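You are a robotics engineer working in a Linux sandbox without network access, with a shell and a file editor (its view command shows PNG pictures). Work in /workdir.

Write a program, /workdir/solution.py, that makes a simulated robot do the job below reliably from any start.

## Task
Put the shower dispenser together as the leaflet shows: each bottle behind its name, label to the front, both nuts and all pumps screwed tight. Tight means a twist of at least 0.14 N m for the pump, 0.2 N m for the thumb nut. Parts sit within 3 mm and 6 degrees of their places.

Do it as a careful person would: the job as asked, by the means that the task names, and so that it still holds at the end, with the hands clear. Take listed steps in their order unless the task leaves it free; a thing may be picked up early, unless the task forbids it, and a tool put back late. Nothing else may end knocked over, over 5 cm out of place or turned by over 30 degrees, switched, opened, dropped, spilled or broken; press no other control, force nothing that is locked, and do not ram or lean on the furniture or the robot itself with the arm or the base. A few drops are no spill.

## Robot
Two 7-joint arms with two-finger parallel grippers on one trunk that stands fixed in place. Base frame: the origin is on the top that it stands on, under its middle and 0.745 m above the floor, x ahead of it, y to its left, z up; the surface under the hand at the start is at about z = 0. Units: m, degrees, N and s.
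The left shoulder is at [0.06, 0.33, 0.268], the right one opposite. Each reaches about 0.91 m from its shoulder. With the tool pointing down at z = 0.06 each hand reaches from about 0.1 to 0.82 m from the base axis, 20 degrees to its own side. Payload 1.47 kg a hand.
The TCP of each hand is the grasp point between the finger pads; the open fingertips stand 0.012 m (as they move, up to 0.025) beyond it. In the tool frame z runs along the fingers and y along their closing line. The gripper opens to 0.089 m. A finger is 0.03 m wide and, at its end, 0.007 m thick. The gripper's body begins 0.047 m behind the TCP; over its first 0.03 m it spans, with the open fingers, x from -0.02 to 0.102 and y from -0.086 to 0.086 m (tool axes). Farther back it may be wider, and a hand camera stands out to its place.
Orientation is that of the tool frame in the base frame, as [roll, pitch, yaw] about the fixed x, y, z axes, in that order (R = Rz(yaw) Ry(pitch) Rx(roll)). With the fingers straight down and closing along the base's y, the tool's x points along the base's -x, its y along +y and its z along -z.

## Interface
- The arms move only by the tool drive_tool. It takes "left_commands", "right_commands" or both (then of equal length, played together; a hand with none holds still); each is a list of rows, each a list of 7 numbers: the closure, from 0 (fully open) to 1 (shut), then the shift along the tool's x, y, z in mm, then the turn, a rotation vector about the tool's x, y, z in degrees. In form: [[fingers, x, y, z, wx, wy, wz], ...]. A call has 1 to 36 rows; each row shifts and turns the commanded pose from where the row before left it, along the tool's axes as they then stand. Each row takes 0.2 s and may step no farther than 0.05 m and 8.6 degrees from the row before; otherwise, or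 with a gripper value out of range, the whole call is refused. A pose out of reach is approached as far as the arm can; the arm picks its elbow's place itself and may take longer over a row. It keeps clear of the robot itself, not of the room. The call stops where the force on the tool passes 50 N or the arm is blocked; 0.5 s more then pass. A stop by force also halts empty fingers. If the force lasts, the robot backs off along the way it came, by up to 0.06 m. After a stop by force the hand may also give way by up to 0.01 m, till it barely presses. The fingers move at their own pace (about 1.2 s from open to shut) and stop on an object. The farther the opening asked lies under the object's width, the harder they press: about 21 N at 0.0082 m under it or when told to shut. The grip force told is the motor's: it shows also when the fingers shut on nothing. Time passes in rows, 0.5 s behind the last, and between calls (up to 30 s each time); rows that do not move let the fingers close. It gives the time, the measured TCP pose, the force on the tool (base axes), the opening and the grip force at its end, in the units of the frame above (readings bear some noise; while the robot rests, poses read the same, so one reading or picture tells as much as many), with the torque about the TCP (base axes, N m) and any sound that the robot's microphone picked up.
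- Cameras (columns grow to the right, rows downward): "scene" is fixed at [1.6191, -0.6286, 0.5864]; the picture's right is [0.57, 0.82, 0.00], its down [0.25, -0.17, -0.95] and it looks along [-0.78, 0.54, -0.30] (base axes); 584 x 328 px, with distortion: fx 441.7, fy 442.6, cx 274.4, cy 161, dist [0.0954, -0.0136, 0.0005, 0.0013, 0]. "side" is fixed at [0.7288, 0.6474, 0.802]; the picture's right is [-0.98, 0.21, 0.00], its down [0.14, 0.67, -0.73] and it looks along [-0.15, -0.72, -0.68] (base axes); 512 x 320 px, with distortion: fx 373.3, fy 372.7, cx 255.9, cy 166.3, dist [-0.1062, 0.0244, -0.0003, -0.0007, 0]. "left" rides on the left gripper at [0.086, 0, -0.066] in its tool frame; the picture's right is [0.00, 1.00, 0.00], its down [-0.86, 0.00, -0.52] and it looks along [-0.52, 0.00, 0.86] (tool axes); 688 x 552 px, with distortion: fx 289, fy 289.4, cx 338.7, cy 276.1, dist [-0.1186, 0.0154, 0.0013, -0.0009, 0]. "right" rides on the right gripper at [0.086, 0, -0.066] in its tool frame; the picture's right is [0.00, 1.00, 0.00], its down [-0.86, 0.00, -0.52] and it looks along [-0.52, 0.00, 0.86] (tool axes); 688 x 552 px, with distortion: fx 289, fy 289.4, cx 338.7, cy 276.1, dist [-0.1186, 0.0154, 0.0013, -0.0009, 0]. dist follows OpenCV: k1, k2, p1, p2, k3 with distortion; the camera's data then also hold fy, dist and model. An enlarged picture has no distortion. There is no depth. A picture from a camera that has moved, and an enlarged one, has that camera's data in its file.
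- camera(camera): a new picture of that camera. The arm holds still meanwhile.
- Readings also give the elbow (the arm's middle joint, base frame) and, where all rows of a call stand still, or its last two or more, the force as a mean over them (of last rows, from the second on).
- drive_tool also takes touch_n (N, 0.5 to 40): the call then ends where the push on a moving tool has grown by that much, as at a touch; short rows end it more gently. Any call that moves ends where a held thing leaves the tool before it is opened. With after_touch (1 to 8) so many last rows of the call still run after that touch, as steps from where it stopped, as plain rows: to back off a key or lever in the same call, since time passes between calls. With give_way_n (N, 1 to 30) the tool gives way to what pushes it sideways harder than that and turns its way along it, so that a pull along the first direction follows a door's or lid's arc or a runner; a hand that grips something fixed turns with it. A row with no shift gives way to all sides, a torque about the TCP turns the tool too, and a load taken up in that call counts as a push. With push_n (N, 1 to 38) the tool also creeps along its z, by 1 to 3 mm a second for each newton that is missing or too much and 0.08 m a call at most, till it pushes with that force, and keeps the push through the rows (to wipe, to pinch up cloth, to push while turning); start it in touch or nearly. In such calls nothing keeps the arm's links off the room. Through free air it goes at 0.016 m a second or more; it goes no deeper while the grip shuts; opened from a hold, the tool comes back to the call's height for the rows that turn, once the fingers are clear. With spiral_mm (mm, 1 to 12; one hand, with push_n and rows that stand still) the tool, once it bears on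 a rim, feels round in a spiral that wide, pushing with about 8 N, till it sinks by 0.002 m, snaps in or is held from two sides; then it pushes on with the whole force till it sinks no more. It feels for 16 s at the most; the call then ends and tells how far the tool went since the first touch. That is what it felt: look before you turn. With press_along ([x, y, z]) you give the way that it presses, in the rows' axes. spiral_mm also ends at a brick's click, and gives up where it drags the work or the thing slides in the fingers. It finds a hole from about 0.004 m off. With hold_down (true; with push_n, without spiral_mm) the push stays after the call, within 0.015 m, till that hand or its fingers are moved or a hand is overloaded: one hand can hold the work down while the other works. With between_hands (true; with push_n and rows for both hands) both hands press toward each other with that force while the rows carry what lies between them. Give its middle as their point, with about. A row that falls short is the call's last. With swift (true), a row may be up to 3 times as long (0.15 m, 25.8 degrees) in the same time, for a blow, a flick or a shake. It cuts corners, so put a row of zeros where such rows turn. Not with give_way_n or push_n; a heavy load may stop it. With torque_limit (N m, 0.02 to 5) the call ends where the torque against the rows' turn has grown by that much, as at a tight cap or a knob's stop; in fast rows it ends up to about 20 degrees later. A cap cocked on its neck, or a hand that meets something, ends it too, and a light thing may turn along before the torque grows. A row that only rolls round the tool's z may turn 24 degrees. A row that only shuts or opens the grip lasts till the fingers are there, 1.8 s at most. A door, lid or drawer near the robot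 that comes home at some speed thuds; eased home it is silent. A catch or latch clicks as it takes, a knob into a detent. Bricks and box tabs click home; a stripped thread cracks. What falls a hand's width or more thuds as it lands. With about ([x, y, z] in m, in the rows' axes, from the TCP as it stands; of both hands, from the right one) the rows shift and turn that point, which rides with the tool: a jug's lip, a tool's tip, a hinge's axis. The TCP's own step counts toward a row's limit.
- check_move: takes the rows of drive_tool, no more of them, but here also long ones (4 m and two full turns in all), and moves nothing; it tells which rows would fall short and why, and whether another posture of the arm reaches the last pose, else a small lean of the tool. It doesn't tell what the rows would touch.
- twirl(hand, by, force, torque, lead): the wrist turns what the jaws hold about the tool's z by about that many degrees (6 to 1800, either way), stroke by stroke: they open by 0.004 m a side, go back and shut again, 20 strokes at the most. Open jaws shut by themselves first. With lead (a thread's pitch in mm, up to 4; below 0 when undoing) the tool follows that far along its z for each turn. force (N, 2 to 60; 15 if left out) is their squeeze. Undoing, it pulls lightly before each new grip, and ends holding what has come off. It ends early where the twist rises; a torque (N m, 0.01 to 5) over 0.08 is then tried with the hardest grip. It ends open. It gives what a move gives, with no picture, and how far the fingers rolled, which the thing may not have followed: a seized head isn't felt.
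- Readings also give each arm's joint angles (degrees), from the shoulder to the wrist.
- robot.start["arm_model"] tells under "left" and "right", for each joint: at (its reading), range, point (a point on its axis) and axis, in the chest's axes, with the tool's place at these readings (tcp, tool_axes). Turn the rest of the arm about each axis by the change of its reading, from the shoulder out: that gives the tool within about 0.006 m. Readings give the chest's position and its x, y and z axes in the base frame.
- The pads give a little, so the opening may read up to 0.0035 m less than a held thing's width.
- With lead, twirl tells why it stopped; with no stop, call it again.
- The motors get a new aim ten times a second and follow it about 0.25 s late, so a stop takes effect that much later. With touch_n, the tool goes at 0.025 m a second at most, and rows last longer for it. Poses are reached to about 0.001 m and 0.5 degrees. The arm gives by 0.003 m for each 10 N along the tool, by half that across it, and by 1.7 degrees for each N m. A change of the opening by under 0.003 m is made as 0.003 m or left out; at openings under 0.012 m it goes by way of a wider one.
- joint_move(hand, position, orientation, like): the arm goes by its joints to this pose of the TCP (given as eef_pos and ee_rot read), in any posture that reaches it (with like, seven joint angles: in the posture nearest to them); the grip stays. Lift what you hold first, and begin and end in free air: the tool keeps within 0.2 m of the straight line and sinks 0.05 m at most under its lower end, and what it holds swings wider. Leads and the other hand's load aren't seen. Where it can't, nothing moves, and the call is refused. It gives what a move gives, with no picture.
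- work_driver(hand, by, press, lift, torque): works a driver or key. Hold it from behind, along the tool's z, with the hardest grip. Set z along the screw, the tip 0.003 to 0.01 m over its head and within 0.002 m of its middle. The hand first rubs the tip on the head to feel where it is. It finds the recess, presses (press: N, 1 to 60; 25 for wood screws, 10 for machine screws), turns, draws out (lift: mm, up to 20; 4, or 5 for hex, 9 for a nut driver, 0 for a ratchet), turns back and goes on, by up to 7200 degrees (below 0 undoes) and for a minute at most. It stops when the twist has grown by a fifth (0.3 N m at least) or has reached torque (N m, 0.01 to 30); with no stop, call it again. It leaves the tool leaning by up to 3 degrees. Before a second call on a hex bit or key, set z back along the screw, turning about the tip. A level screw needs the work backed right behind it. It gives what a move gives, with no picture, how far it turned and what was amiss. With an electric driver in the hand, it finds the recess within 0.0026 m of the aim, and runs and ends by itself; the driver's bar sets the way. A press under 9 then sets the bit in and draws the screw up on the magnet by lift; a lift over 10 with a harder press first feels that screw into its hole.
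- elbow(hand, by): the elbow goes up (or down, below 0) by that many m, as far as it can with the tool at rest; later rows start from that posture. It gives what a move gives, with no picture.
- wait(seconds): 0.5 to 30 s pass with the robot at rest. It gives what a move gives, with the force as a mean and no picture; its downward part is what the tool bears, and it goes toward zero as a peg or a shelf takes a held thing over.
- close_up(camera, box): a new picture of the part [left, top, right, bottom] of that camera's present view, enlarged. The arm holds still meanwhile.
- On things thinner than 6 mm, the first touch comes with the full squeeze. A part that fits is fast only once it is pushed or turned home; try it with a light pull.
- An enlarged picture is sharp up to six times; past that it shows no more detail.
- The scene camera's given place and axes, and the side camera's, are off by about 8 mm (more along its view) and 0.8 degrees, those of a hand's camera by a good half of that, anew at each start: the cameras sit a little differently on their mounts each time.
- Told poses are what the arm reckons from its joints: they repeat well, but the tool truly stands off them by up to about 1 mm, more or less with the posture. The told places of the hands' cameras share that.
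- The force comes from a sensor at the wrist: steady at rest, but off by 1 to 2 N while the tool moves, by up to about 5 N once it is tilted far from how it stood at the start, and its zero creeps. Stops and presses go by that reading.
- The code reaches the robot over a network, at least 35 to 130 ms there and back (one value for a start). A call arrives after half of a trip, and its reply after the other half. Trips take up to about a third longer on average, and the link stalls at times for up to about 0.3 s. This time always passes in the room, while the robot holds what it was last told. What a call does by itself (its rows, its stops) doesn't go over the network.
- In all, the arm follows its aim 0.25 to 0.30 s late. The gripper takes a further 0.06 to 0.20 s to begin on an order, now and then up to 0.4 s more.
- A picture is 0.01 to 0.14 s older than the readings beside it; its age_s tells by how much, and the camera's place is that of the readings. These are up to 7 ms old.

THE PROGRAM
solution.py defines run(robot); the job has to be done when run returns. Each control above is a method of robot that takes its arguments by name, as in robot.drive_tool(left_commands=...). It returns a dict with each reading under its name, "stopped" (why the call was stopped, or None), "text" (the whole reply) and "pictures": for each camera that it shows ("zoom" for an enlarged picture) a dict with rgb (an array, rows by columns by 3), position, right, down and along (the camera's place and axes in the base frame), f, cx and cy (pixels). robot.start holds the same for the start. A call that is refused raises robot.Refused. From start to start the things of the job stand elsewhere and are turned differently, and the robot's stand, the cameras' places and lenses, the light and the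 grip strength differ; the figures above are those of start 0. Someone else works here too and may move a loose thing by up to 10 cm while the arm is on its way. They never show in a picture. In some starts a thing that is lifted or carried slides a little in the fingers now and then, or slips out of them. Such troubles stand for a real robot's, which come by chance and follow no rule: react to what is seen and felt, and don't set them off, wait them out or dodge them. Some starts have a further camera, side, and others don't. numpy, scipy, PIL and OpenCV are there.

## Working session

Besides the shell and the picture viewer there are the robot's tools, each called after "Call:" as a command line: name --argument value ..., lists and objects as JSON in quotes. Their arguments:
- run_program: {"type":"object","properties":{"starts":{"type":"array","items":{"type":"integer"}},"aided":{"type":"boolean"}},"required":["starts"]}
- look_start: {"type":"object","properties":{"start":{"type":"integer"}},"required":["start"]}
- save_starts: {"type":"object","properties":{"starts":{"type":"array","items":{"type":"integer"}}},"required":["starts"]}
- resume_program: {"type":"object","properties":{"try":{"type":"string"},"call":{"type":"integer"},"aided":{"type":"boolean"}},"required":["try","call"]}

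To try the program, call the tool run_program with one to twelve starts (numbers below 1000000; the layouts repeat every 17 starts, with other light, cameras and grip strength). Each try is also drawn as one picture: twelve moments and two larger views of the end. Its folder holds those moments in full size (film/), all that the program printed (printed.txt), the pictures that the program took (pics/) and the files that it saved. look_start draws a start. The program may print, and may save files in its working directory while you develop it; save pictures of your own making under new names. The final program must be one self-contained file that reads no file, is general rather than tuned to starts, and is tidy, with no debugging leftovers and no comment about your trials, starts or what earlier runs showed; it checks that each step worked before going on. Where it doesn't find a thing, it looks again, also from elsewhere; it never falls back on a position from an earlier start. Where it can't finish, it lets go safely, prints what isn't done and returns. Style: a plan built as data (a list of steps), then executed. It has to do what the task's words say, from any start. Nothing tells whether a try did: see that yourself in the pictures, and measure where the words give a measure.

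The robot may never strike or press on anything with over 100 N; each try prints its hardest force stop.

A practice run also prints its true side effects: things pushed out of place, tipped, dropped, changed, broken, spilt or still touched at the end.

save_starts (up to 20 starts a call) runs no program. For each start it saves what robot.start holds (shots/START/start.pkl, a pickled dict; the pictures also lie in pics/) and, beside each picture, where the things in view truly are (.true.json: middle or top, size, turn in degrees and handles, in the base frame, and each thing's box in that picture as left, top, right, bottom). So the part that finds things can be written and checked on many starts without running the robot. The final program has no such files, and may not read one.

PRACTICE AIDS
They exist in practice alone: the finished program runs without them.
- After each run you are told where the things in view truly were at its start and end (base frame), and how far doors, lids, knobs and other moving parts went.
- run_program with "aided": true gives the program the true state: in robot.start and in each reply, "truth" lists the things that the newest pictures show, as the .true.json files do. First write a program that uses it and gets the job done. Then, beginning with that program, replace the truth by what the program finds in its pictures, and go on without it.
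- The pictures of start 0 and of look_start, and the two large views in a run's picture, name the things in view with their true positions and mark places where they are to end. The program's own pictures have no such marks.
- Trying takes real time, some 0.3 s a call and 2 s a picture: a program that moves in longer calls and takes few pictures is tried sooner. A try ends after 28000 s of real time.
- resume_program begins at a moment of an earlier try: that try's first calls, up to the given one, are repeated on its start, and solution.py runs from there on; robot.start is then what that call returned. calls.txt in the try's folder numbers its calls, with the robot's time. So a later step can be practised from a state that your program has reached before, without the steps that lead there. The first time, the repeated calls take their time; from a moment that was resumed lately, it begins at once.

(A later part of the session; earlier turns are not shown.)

```bash
cd /workdir && cat src/f_hands.py
```

```text
# ---------------------------------------------------------------- picking up and setting down

@dataclass(frozen=True)
class Handle:
    """How a kind of part is gripped, and the heights over its seat that matter when it is set down."""
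    width: float
    play: float
    lowest: float
    lowest_aslant: float
    lined_up: float
    first_touch: float
    slack: float
    spiral_mm: float


HANDLES = {
    "bottle": Handle(2 * NECK_RADIUS, 0.026, 0.1065, 0.107, 0.050, 0.032, 0.006, 3),
    "bar": Handle(2 * BAR_HALF[0], 0.012, -0.004, 0, 0.045, 0.032, 0.008, 3),
    "nut": Handle(2 * NUT_RADIUS, 0.017, 0.003, 0.001, 0.030, 0.013, 0.0035, 3),
    "pump": Handle(2 * COLLAR_RADIUS, 0.016, 0.0035, -0.003, 0.125, 0.012, 0.003, 4),
}
ALL_ROUND = tuple(range(-180, 180, 15))
GRIP_YAWS = {"bottle": ALL_ROUND, "bar": (-90, 90), "nut": ALL_ROUND, "pump": (0, 180)}
LEANS = (0, 10, -10, 20, -20, 30, -30)
PARKING = {"left": np.array([0.28, 0.30, 0.42]), "right": np.array([0.30, -0.42, 0.40])}
LOOKING_HEIGHT = 0.32
LANE = 0.078
EASY = 5

# Where the hand passes, as steps back along the fingers and up from its grip.
WAY_IN = ((0, 0), (0.02, 0), (0.05, 0), (0.075, 0), (0.075, 0.05))
PICK_PATH = (*WAY_IN, (0, 0.03), (0, 0.06), (0, 0.1))
SHIFT_PATH = (*WAY_IN, (0.025, 0.03), (0.025, 0.06))
PLACE_PATH = ((0, 0), (0, 0.03), (0.06, 0))


def hold_of(kind, yaw, lean=0.0, aslant=False):
    """The tool's pose in the frame of the part that it holds."""
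    handle, angle = HANDLES[kind], np.radians(lean)
    height = (handle.lowest_aslant if aslant else handle.lowest) + 0.008 * np.cos(angle) + 0.015 * abs(np.sin(angle))
    return tool_pose((0, 0, height), yaw, (0, lean, 0)) @ pose((0, 0, 0.008 - fingertip_reach(handle.width)))


def holds_of(part, shifting):
    """Ways to hold a part as it rests: how awkward each is, the hold, and the width between the fingers."""
    kind, width = part.kind, HANDLES[part.kind].width
    if not fallen(part):
        # A pump that leans on something is taken with the near ends of the pads.
        offsets = (0, 0.009, -0.009) if kind == "pump" and tilt(part.frame) > 5 else (0,)
        for yaw, lean, offset in product(GRIP_YAWS[kind], LEANS, offsets):
            awkward = abs(lean) / 7 + (yaw / 50) ** 2 * (kind == "bottle") + 100 * abs(offset)
            yield awkward, pose((offset, 0, 0)) @ hold_of(kind, yaw, lean), width
    elif overturned(part):
        for yaw, lean in product(ALL_ROUND, LEANS if shifting else (60,)):
            yield 0, upside_down(NUT_HEIGHT) @ hold_of(kind, yaw, lean, aslant=True), width
    else:
        for roll, slant, side in product((0, 20, -20), (30, 45, 60, 75, 90), (0, 1)):
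            hold = hold_of(kind, bearing(part.frame[2]) + roll + 180 * side, slant * (2 * side - 1), aslant=True)
            yield abs(roll) / 12 + (kind == "nut" and slant == 45), hold, width
    if shifting:
        yield from {"bottle": body_holds, "bar": bar_holds, "nut": pinches, "pump": tube_holds}[kind](part)


def body_holds(bottle):
    """Holds for shifting a bottle by two opposite faces, such that it stays clear of the palm."""
    width, faces = 2 * BOTTLE_HALF, ring(1, 0, 4) @ bottle.frame[:3, :3].T
    for face, z, lean in product(faces[np.abs(faces[:, 2]) < 0.72], (0.02, 0.055, 0.085), range(-35, 36, 5)):
        roll = -np.degrees(np.arcsin(face[2]))
        tool = tool_pose(apply(bottle.frame, (0, 0, z)), bearing(face) + 90, (roll, 0, 0)) @ pose(turn=(0, lean, 0))
        hold = inverse(bottle.frame) @ backed(tool, fingertip_reach(width) - 0.006)
        body = apply(inverse(hold), outline("bottle"))
        if body[np.abs(body[:, 0]) < 0.03, 2].min() > -0.035:
            yield 1 + 15 * abs(z - HEARTS["bottle"][2]) + abs(roll) / 30 + abs(lean) / 40, hold, width


def tube_holds(pump):
    """Holds for shifting a lying pump by its tube, such that the pads miss its collar."""
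    into, lengthwise, width = inverse(pump.frame), pump.frame[:3, 2], TUBE_RADIUS + BARREL_RADIUS
    heights = np.arange(-0.08, -0.015, 0.01) if abs(lengthwise[2]) < 0.65 else ()
    for z, turn, lean, roll in product(heights, (0, 180), range(-35, 36, 5), (0, 8, -8, 16, -16)):
        hold = into @ tool_pose(apply(pump.frame, (0, 0, z)), bearing(lengthwise) + turn, (roll, lean, 0))
        if np.abs(apply(inverse(hold), ring(COLLAR_RADIUS, 0))[:, 0]).min() >= 0.019:
            awkward = 1 + 15 * abs(z - HEARTS["pump"][2]) + abs(roll) / 12 + abs(lean) / 40
            yield awkward, backed(hold, fingertip_reach(width) - 0.006), width


def bar_holds(bar):
    """Holds for shifting the bar: across an end, or by the strip beside a hole, with a fingertip's corner in it."""
    ends = product((0,), (-0.115, 0.115), range(-35, 36, 10), (2 * BAR_HALF[0],))
    strips = product((-0.0175, 0.0175), POCKET_YS, (-45, -35, -27, 27, 35, 45), (0.009,))
    for (x, y, lean, width), yaw, roll in product([*ends, *strips], GRIP_YAWS["bar"], range(-15, 16, 3)):
        corner = (0.0125 * np.sign(lean * abs(x)), 0, -fingertip_reach(width) - 0.001)
        hold = tool_pose((x, y, 0), yaw, (roll, 0, 0)) @ pose(turn=(0, lean, 0)) @ pose(corner)
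        hold = off_the_floor(bar, off_the_floor(bar, hold, width), width + HANDLES["bar"].play)
        bite = BAR_THICK - apply(hold, fingertips(width))[::2, 2].reshape(3, 2).min(axis=0).max()
        if bite > 0.003:
            yield 4 + 20 * abs(y) + abs(lean) / 40 - 700 * min(bite, 0.005), hold, width


def pinches(nut):
    """Holds for shifting a nut. The pads' leading corners reach close to a wall, and a little way under a shelf."""
    body = apply(nut.frame, np.vstack(SHAPES["nut"].pieces))
    for turn, lean, aside in product(ALL_ROUND, (-40, -32, -24, -12, -1, 1, 12, 24, 32), (0, 0.007, 0.013, 0.018)):
        tool = tool_pose(heart(nut), bearing(nut.frame[:3, 2]) + turn, (0, lean, 0))
        across = apply(inverse(tool), body)[:, 1]
        width, askew = np.ptp(across), abs(np.sin(np.radians(2 * turn))) * (not nut_on_end(nut))
        tool = tool @ pose((-np.sign(lean) * aside - 0.006 * np.tan(np.radians(lean)), across.min() + width / 2, 0))
        awkward = 1 + 3 * askew + abs(lean) / 40 + (aside / 0.006) ** 2
        yield awkward, inverse(nut.frame) @ backed(tool, fingertip_reach(width) - 0.006), round(width, 3)


def off_the_floor(part, hold, width):
    """The hold, raised as far as the fingertips need to clear what the part lies on."""
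    floor = max(underside(part.kind, part.frame), 0)
    if not fallen(part):
        floor = min(floor, BOARD_TOP)
    tips = apply(part.frame @ hold, fingertips(width))
    return inverse(part.frame) @ raised(part.frame @ hold, max(0, floor + 0.001 - tips[:, 2].min()))


@cache
def hand_above_tips(opening):
    points = hand_points(opening)
    return points[points[:, 2] < fingertip_reach(opening) - 0.012]


def backed(tool, distance):
    return tool @ pose((0, 0, -distance))


@dataclass
class Grasp:
    part: Part
    arm: Arm
    hold: np.ndarray
    width: float
    goal: np.ndarray
    cost: float
    origin: np.ndarray = None

    @property
    def place(self):
        return self.goal @ self.hold

    @property
    def height(self):
        """How far the load still is above its goal."""
        return self.arm.position[2] - self.place[2, 3]

    @property
    def firm(self):
        return max(self.width - 0.005, 0.001) < self.arm.opening < self.width + 0.005

    @property
    def opening(self):
        return min(self.width + HANDLES[self.part.kind].play, 2 * BOTTLE_HALF + 0.016)


class Hands:
    """The two arms; one works while the other is parked."""

    def __init__(self, link, bench):
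        self.bench = bench
        self.arms = [Arm(link, "right"), Arm(link, "left")]
        self.grasp, self.failed_picks = None, []
        # The obstacles' boxes are oversize; as a last resort a hand that feels its way may cut into them this far.
        self.leeway = 0.0

    def use(self, arm):
        for other in self.arms:
            if other is not arm:
                self.park(other)

    def park(self, arm):
        spot = PARKING[arm.name]
        if norm(arm.position - spot) > 0.02:
            self.travel(arm, tool_pose(spot, arm.azimuth(spot)))

    def nearest(self, spot):
        """The arm that reaches this spot at ease, by preference the one already at work."""
        return max(self.arms, key=lambda arm: min(arm.spare_reach(tool_pose(spot, 0)), 0.05)
                   + 0.2 * min(arm.side * spot[1], -0.05) - 0.01 * norm(arm.position - spot))

    def own_body(self, arm, parked=False):
        """Rough boxes round the trunk and the other hand."""
        other = next(other for other in self.arms if other is not arm)
        tool = tool_pose(PARKING[other.name], other.azimuth(PARKING[other.name])) if parked else other.tool
        return [Box(np.eye(4), (-0.1, -0.05, 0), (0.125, 0.05, 0.6)), Box(tool, (-0.07, -0.1, -0.5), (0.12, 0.1, 0.03))]

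    def obstacles(self, arm, without=None, parked=False):
        return self.bench.obstacles(without) + self.own_body(arm, parked)

    def lane(self, arm, *ends):
        """Waypoints that lead along the front of the holder, as far as they are in easy reach."""
        holder, stops = self.bench.holder.frame, []
        for end in ends:
            x, y, _ = apply(inverse(holder), end[:3, 3])
            stops.append(pose(holder[:3, :2] @ (LANE - x, np.clip(y, -0.17, 0.17) - y)) @ end)
        return [stop for stop in stops if arm.spare_reach(stop) > 0.02 and not self.nearness_to_leaflet(arm, stop)]

    def free_way(self, arm, target, lowest):
        """The waypoints of the lowest clear way to over the target. A bottle goes round the holder sooner than over."""
        points, load = hand_points(max(arm.opening, FULL_OPENING * (1 - arm.closure))), self.grasp
        if load:
            points = np.vstack([points, apply(inverse(load.hold), outline(load.part.kind))])
        things, body = self.bench.obstacles(load and load.part), self.own_body(arm)
        ways, best = (False, True) if load and load.part.kind == "bottle" else (False,), (-np.inf, 0, [])
        for height, by_lane in product(np.arange(lowest, 0.40, 0.015), ways):
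            first, last = (arm.within_reach(raised(tool, max(0, height - tool[2, 3]))) for tool in (arm.aim, target))
            legs = [first, *(self.lane(arm, first, last) if by_lane else arm.detour(first, last)), last]
            passing = [apply(tool, points) for tool in arm.sweep(legs[1:], first) or [last]]
            room, elbow_room = (min(clearance(cloud, boxes, 0.015) for cloud in passing) for boxes in (things, body))
            # The arm keeps clear of the robot by itself, so that counts for less.
            if room + elbow_room / 10 > best[0] + 0.001:
                best = (room + elbow_room / 10, room, legs)
            if min(room, elbow_room) > 0.014:
                break
        _, room, legs = best
        if room < 0:
            raise Setback(f"the {arm.name} hand finds no free way")
        return legs

    def travel(self, arm, target):
        """Rise enough to clear everything, cross over and come down. High, far or sharply turning moves
        go by the joints, which keeps the elbow up; with a load, only the turning ones do."""
        start, load = arm.aim, self.grasp
        turning = max(leant(start), leant(target)) > 35 and norm(turn_of(inverse(start) @ target)) > 20
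        high, far = start[2, 3] > LOOKING_HEIGHT - 0.01, norm((target - start)[:2, 3]) > 0.15
        by_joints = turning or (not load and (high or far or arm.strayed))
        lowest = min(start[2, 3], target[2, 3], 0.36)
        if by_joints:
            lowest = 0.36 if load and load.part.kind != "nut" else LOOKING_HEIGHT
        legs = self.free_way(arm, target, lowest)
        if not by_joints:
            arm.move(*legs, *[target] * bool(load), speed=0.15 if load else 0.3, brisk=not load)
        elif load:
            arm.move(legs[0], speed=0.15)
            plumb = arm.within_reach(tool_pose(legs[-1][:3, 3], tool_yaw(legs[-1])))
            try:
                arm.swing(plumb)
            except Refusal:
                arm.move(*legs[1:-1], plumb, speed=0.15)
            arm.swing(legs[-1])
        else:
            try:
                arm.move(legs[0], speed=0.3, brisk=True)
            except Setback:
                if arm.position[2] < 0.28:
                    raise
            arm.swing(legs[-1])
        if not arm.stands_at(target):
            arm.move(target, speed=0.15 if load else 0.2)

    def look_around(self, centre, arm=None, back=0.07, stagger=0.0, zoom=1):
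        """Views of a spot from four sides, from above everything. Stands that are staggered
        to the left and right tell a turn of the lens from a turn of what it sees."""
        spot = np.r_[centre[:2], LOOKING_HEIGHT]
        arm, views = arm or self.nearest(spot), []
        for turn in np.array([-135, -45, 45, 135]) * (-1 if arm.wrist_turn(arm.aim) > 0 else 1):
            stand = apply(upright(spot, arm.azimuth(spot) + turn), (back, 0, 0))
            stand[1] += stagger if turn % 180 < 90 else -stagger
            tool = arm.within_reach(tool_pose(stand, arm.azimuth(stand) + turn))
            views += self.look_from([(arm, tool)], centre, zoom)
        return views

    def look_from(self, stands, at, zoom):
        """The view, as a list, from the first of these arms and poses that is free and in reach."""
        for arm, tool in stands:
            points = apply(tool, hand_points(FULL_OPENING))
            if arm.reaches(tool) and clearance(points, self.obstacles(arm, parked=True)) > 0.012:
                self.use(arm)
                arm.set_opening(FULL_OPENING)
                with suppress(Refusal):
                    self.travel(arm, tool)
                    return [arm.look(at, zoom)]
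        return []

    def look_at_front(self, frame, eye, leans, zoom=1):
        """The view, as a list, of a frame's origin from a place in front of it."""
        eye = apply(frame, eye)
        arms = sorted(self.arms, key=lambda arm: -arm.side * frame[1, 3])
        stands = [(arm, tool_pose(eye, heading(frame) + turn, (0, lean, 0)) @ pose(-CAMERA))
                  for lean, turn, arm in product(leans, (0, 35, -35), arms)]
        return self.look_from([stand for stand in stands if self.nearness_to_leaflet(*stand) < 2], frame[:3, 3], zoom)

    def look_under(self, centre, zoom=1):
        """Views of a spot from low down on either side of the rack."""
        sides = [upright(centre, heading(self.bench.rack.frame) + turn) for turn in (-160, 160, 20, -20)]
        return [view for side in sides for view in self.look_at_front(side, (0.28, 0, 0.255), (0, -20), zoom)]

    def nearness_to_leaflet(self, arm, tool):
        """A long reach lowers the upper arm toward its top edge; an outward one swings the shoulder's housing at it."""
        room = clearance(arm.upper_arm_axis(tool), self.bench.leaflet, 0.072)
        return 120 * (0.072 - room) + max(0, arm.side * bearing(arm.wrist(tool)) - 25) / 10

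    def likeness_to_failures(self, arm, pick):
        """A pick that has failed is not tried in just the same way again."""
        changes = [inverse(failed) @ pick for other, failed in self.failed_picks if other is arm]
        return sum(4 / (1 + 50 * norm(change[:3, 3]) + norm(turn_of(change)) / 10) for change in changes)

    def options(self, part, goals, shifting_holds):
        """Each grasp that has both the part and one of the goals in reach."""
        lying, righting = fallen(part), fallen(part) and not shifting_holds
        turns = range(0, 360, 30) if righting else (0, 180) if part.kind == "bar" else (0,)
        for (awkward, hold, width), arm in product(shifting_holds or holds_of(part, shifting=False), self.arms):
            hold, setting = off_the_floor(part, hold, width), np.eye(4)
            pick = part.frame @ hold
            if leant(pick) > 66 or not (arm.reaches(pick) and arm.reaches(raised(pick, 0.15))):
                continue
            if righting and overturned(part):
                # One hold cannot turn a nut right over, so it is first laid on its side.
                setting = resting("nut", tool_pose((0, 0, 0), 0, (0, -30, 0)) @ inverse(hold))
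            awkward += 4 * max(0, -arm.side * pick[1, 3]) + self.likeness_to_failures(arm, pick)
            for (rank, goal), turn in product(enumerate(goals), turns):
                if part.kind == "nut" and not lying and not shifting_holds:
                    goal = upright(goal[:3, 3], arm.azimuth(goal[:3, 3]) - tool_yaw(hold))
                grasp = Grasp(part, arm, hold, width, goal @ pose(turn=(0, 0, turn)) @ setting, awkward + 0.1 * rank)
                place = grasp.place
                if leant(place) < 66 and arm.reaches(place) and arm.reaches(raised(place, 0.13)):
                    spare = min(map(arm.spare_reach, (pick, raised(pick, 0.15), place, raised(place, 0.13))))
                    grasp.cost += 60 * max(0, (0.06 if righting else 0.02) - spare)
                    grasp.cost += abs(wrap(tool_yaw(place) - tool_yaw(pick))) / 180
                    for tool in (pick, place):
                        grasp.cost += (arm.wrist_turn(tool) / 170) ** 2 + lying * (leant(tool) / 50) ** 2
                        grasp.cost += self.nearness_to_leaflet(arm, tool)
                    yield grasp

    def best_grasp(self, part, goals, shifting_holds=(), limit=np.inf):
        """The least awkward grasp that leaves hand and arm room where the part is and where it goes, or None."""
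        boxes = {arm: self.obstacles(arm, part, parked=True) for arm in self.arms}
        best, rooms = None, {}

        def room_along(grasp, tool, path):
            arm, key = grasp.arm, (grasp.arm, tool.tobytes())
            if key not in rooms:
                rooms[key] = clearance(arm.forearm_points(tool), boxes[arm], 0.012)
                for back, up in path:
                    if rooms[key] > 0.002:
                        points = apply(raised(backed(tool, back), up), hand_above_tips(grasp.opening))
                        leeway = self.leeway * (back < 0.06 and path is not PLACE_PATH)
                        rooms[key] = min(rooms[key], clearance(points, boxes[arm], rooms[key]) + leeway)
            return rooms[key]

        for grasp in sorted(self.options(part, goals, shifting_holds), key=lambda grasp: grasp.cost):
            if grasp.cost >= limit:
                break
            pick = part.frame @ grasp.hold
            room = room_along(grasp, pick, SHIFT_PATH if shifting_holds else PICK_PATH)
            if room > 0.002:
                room = min(room, room_along(grasp, grasp.place, PLACE_PATH))
                stubbed = clearance(apply(pick, fingertips(grasp.opening)), boxes[grasp.arm]) < -0.001
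                grasp.cost += (0.012 - room) * 400 + 12 * stubbed
            if room > 0.002 and grasp.cost < limit:
                best, limit = grasp, grasp.cost
        return best

    def shifting_grasp(self, part, limit):
        """A grasp that shifts the part to where its next move is less awkward than the limit, or toward there."""
        def usable(way):
            hold = way[1]
            return self.best_grasp(part, [backed(part.frame @ hold, 0.025) @ inverse(hold)], [way])

        holds = list(islice(filter(usable, sorted(holds_of(part, shifting=True), key=lambda way: way[0])), 100))
        if not holds:
            return None
        rests, places, better = part.frame, self.bench.resting_places(part), []
        for frame in places:
            part.frame = frame
            trial = self.best_grasp(part, self.bench.next_places(part)[:2], limit=limit)
            better += [(trial.cost, frame)] if trial else []
            if sum(cost < EASY - 1 for cost, _ in better) == 8:
                break
        part.frame = rests
        if not better:
            return None
        goals = [frame for _, frame in sorted(better, key=lambda place: place[0])[:12]]

        def way_left(frame):
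            return norm((frame - goals[0])[:2, 3])

        places.sort(key=way_left)
        halfway = [frame for frame in places if way_left(frame) < way_left(rests) - 0.08]
        for choice in (goals, halfway, places if limit == np.inf else []):
            grasp = self.best_grasp(part, choice[::len(choice) // 60 + 1], holds)
            if grasp:
                return grasp
        return None

    def take(self, grasp):
        """Pick the part up from where it is seen to be just before."""
        part, arm, expected = grasp.part, grasp.arm, grasp.part.frame
        self.failed_picks.append((arm, part.frame @ grasp.hold))
        self.use(arm)
        arm.set_opening(grasp.opening)
        self.travel(arm, backed(part.frame @ grasp.hold, 0.075))
        match = self.bench.recheck(part, [arm.look()])
        if norm(part.frame[:3, 3] - expected[:3, 3]) > 0.008 or match < (0.62 if part.last_seen is None else 0.35):
            self.bench.lose(part)
            raise Setback(f"the {part.name} is not where it was seen")
        pick = part.frame @ grasp.hold
        arm.move(backed(pick, 0.07))
        unloaded = arm.read("contact_force")[2]
        if arm.approach(pick, touch=5) and norm(arm.position - pick[:3, 3]) > 0.005:
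            self.bench.lose(part)
            raise Setback(f"the fingers met something on the way to the {part.name}")
        arm.grip()
        if not grasp.firm:
            self.bench.lose(part)
            raise Setback(f"the fingers did not close on the {part.name}")
        across = apply(inverse(arm.tool), heart(part))[1]
        grasp.origin, grasp.hold = part.frame, inverse(part.frame) @ arm.tool @ pose((0, across, 0))
        if part.kind in THREADS and not fallen(part) and part.frame[2, 3] > BOARD_TOP + POST_TOP:
            self.free_from_thread(grasp, unloaded)
        self.grasp = grasp
        self.bench.fitted.discard(part)

    def free_from_thread(self, grasp, unloaded):
        """A part that has caught on its thread comes off only when it is turned back to the start and then pulled."""
        arm, axis = grasp.arm, pose(grasp.part.frame[:3, 3])
        turned_back = axis @ pose(turn=(0, 0, 24)) @ inverse(axis) @ arm.aim
        arm.drive(arm.rows_through([turned_back], 0.02, 15), torque_limit=0.1)
        arm.drive(arm.rows_through([raised(arm.aim, 0.01)], 0.002, 15) + [np.zeros(6)] * 3)
        if arm.read("contact_force")[2] < unloaded - 2:
            arm.move(raised(arm.aim, -0.01), speed=0.02)
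            self.bench.lose(grasp.part)
            raise Setback(f"{grasp.part.name} does not come off its thread")

    def keep_hold(self):
        """Make sure that the load is still in the fingers, and note where it is."""
        grasp = self.grasp
        grasp.part.frame = grasp.arm.tool @ inverse(grasp.hold)
        if not grasp.firm:
            raise Setback(f"the {grasp.part.name} slipped out of the fingers")

    def draw_out(self):
        """Draw the load sideways from under whatever would be in the way of lifting the hand or the load."""
        grasp, arm = self.grasp, self.grasp.arm
        boxes, heights = self.bench.obstacles(grasp.part), np.arange(0, 0.15, 0.015)
        hand = np.vstack([apply(raised(arm.aim, height), hand_above_tips(grasp.width)) for height in heights])
        load = np.vstack([apply(raised(grasp.part.frame, height), outline(grasp.part.kind)) for height in heights[2:]])
        shifts = np.vstack([np.zeros(3), *[ring(radius, 0.002, 12) for radius in (0.01, 0.02, 0.03, 0.04)]])
        for swept, shift in product((np.vstack([hand, load]), hand), shifts):
            if clearance(swept + shift, boxes) > 0.002:
                arm.approach(pose(shift) @ arm.aim, touch=5)
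                return
        if arm.approach(raised(arm.aim, 0.12), touch=8):
            raise Setback(f"the {grasp.part.name} cannot be lifted from where it lies")

    def carry(self):
        """Lift the load clear and bring it over its goal."""
        grasp = self.grasp
        arm, kind = grasp.arm, grasp.part.kind
        standing_pump = kind == "pump" and not fallen(grasp.part)
        if fallen(grasp.part) or kind == "nut":
            self.draw_out()
        arm.move(raised(arm.aim, TUBE_LENGTH + 0.015 if standing_pump else 0.03), speed=0.08)
        self.keep_hold()
        self.travel(arm, raised(grasp.place, HANDLES[kind].lined_up))

    def look_at_load(self):
        """See how the load now sits in the fingers; returns the view."""
        grasp = self.grasp
        self.keep_hold()
        view = grasp.arm.look()
        self.bench.in_fingers(grasp.part, view, grasp.arm.tool)
        grasp.hold = inverse(grasp.part.frame) @ grasp.arm.tool
        return view

    def thread_tube(self, height):
        """Feel a pump's tube into the opening under it, then let the collar down to this height over its seat."""
        grasp, arm = self.grasp, self.grasp.arm
        for aside in ((0, 0), (0.006, 0), (-0.006, 0), (0, 0.006), (0, -0.006), (0.012, 0), (-0.012, 0)):
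            place = pose(upright((0, 0, 0), tool_yaw(grasp.place))[:3, :2] @ aside) @ grasp.place
            arm.move(raised(place, TUBE_LENGTH + 0.014), speed=0.08)
            touched = (arm.approach(raised(place, TUBE_LENGTH - 0.008), touch=2)
                       or arm.approach(raised(grasp.place, height), touch=5))
            self.keep_hold()
            if not touched:
                return
            arm.move(raised(arm.aim, 0.008))
        raise Setback(f"the tube of {grasp.part.name} does not go in")

    def lower(self, feel=True):
        """Set the load down by touch; tells whether it reached its goal."""
        grasp, arm = self.grasp, self.grasp.arm
        handle = HANDLES[grasp.part.kind]
        arm.move(raised(grasp.place, handle.first_touch), speed=0.08)
        arm.approach(raised(grasp.place, -0.004), touch=3, speed=0.015)
        self.keep_hold()
        while feel and grasp.height > handle.slack:
            before, downward = grasp.height, arm.aim[:3, :3].T @ -UP
            arm.drive([np.zeros(6)] * 3, push_n=4, spiral_mm=handle.spiral_mm, press_along=downward.tolist())
            self.keep_hold()
            feel = grasp.height < before - 0.002
        return grasp.height < handle.slack

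    def push_with_tube(self):
        """Bring the held pump to its goal, push its tube gently ahead from there, and draw it back."""
        grasp, arm = self.grasp, self.grasp.arm
        self.carry()
        self.look_at_load()
        arm.approach(grasp.place, touch=3)
        start = arm.aim
        arm.approach(push_from(grasp.goal) @ start, touch=4, speed=0.015)
        arm.move(start, speed=0.05)
        self.keep_hold()

    def release(self):
        grasp, arm = self.grasp, self.grasp.arm
        grasp.part.frame, self.grasp, self.failed_picks, self.leeway = grasp.goal, None, [], 0.0
        arm.grip(grasp.width + 0.012)
        arm.move(backed(arm.aim, 0.03), arm.within_reach(backed(arm.aim, 0.06)))

    def set_aside(self, goal):
        """Bring the load to a plain standing place and leave it there."""
        grasp = self.grasp
        grasp.goal = goal
        self.carry()
        self.look_at_load()
        if grasp.part.kind == "pump" and tilt(goal) < 25:
            self.thread_tube(0.016)
        self.lower(feel=False)
        self.release()
        self.bench.lose(grasp.part)

    def let_go(self):
        """After a setback: put a load back, open the fingers and draw back."""
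        grasp = self.grasp
        if grasp and grasp.firm:
            try:
                self.set_aside(grasp.origin if tilt(grasp.origin) < 25 else grasp.goal)
            except Setback:
                if self.grasp and grasp.firm:
                    grasp.arm.approach(raised(grasp.arm.aim, -grasp.arm.position[2]), touch=3)
        if self.grasp:
            self.bench.lose(grasp.part, grasp.arm.tool @ inverse(grasp.hold))
            self.grasp = None
        for arm in self.arms:
            if arm.closure > 0.9:
                arm.grip(arm.opening + 0.014)
            if arm.position[2] < 0.25:
                arm.drive(arm.rows_through([arm.within_reach(backed(arm.aim, 0.06))], 0.08, 30))
```

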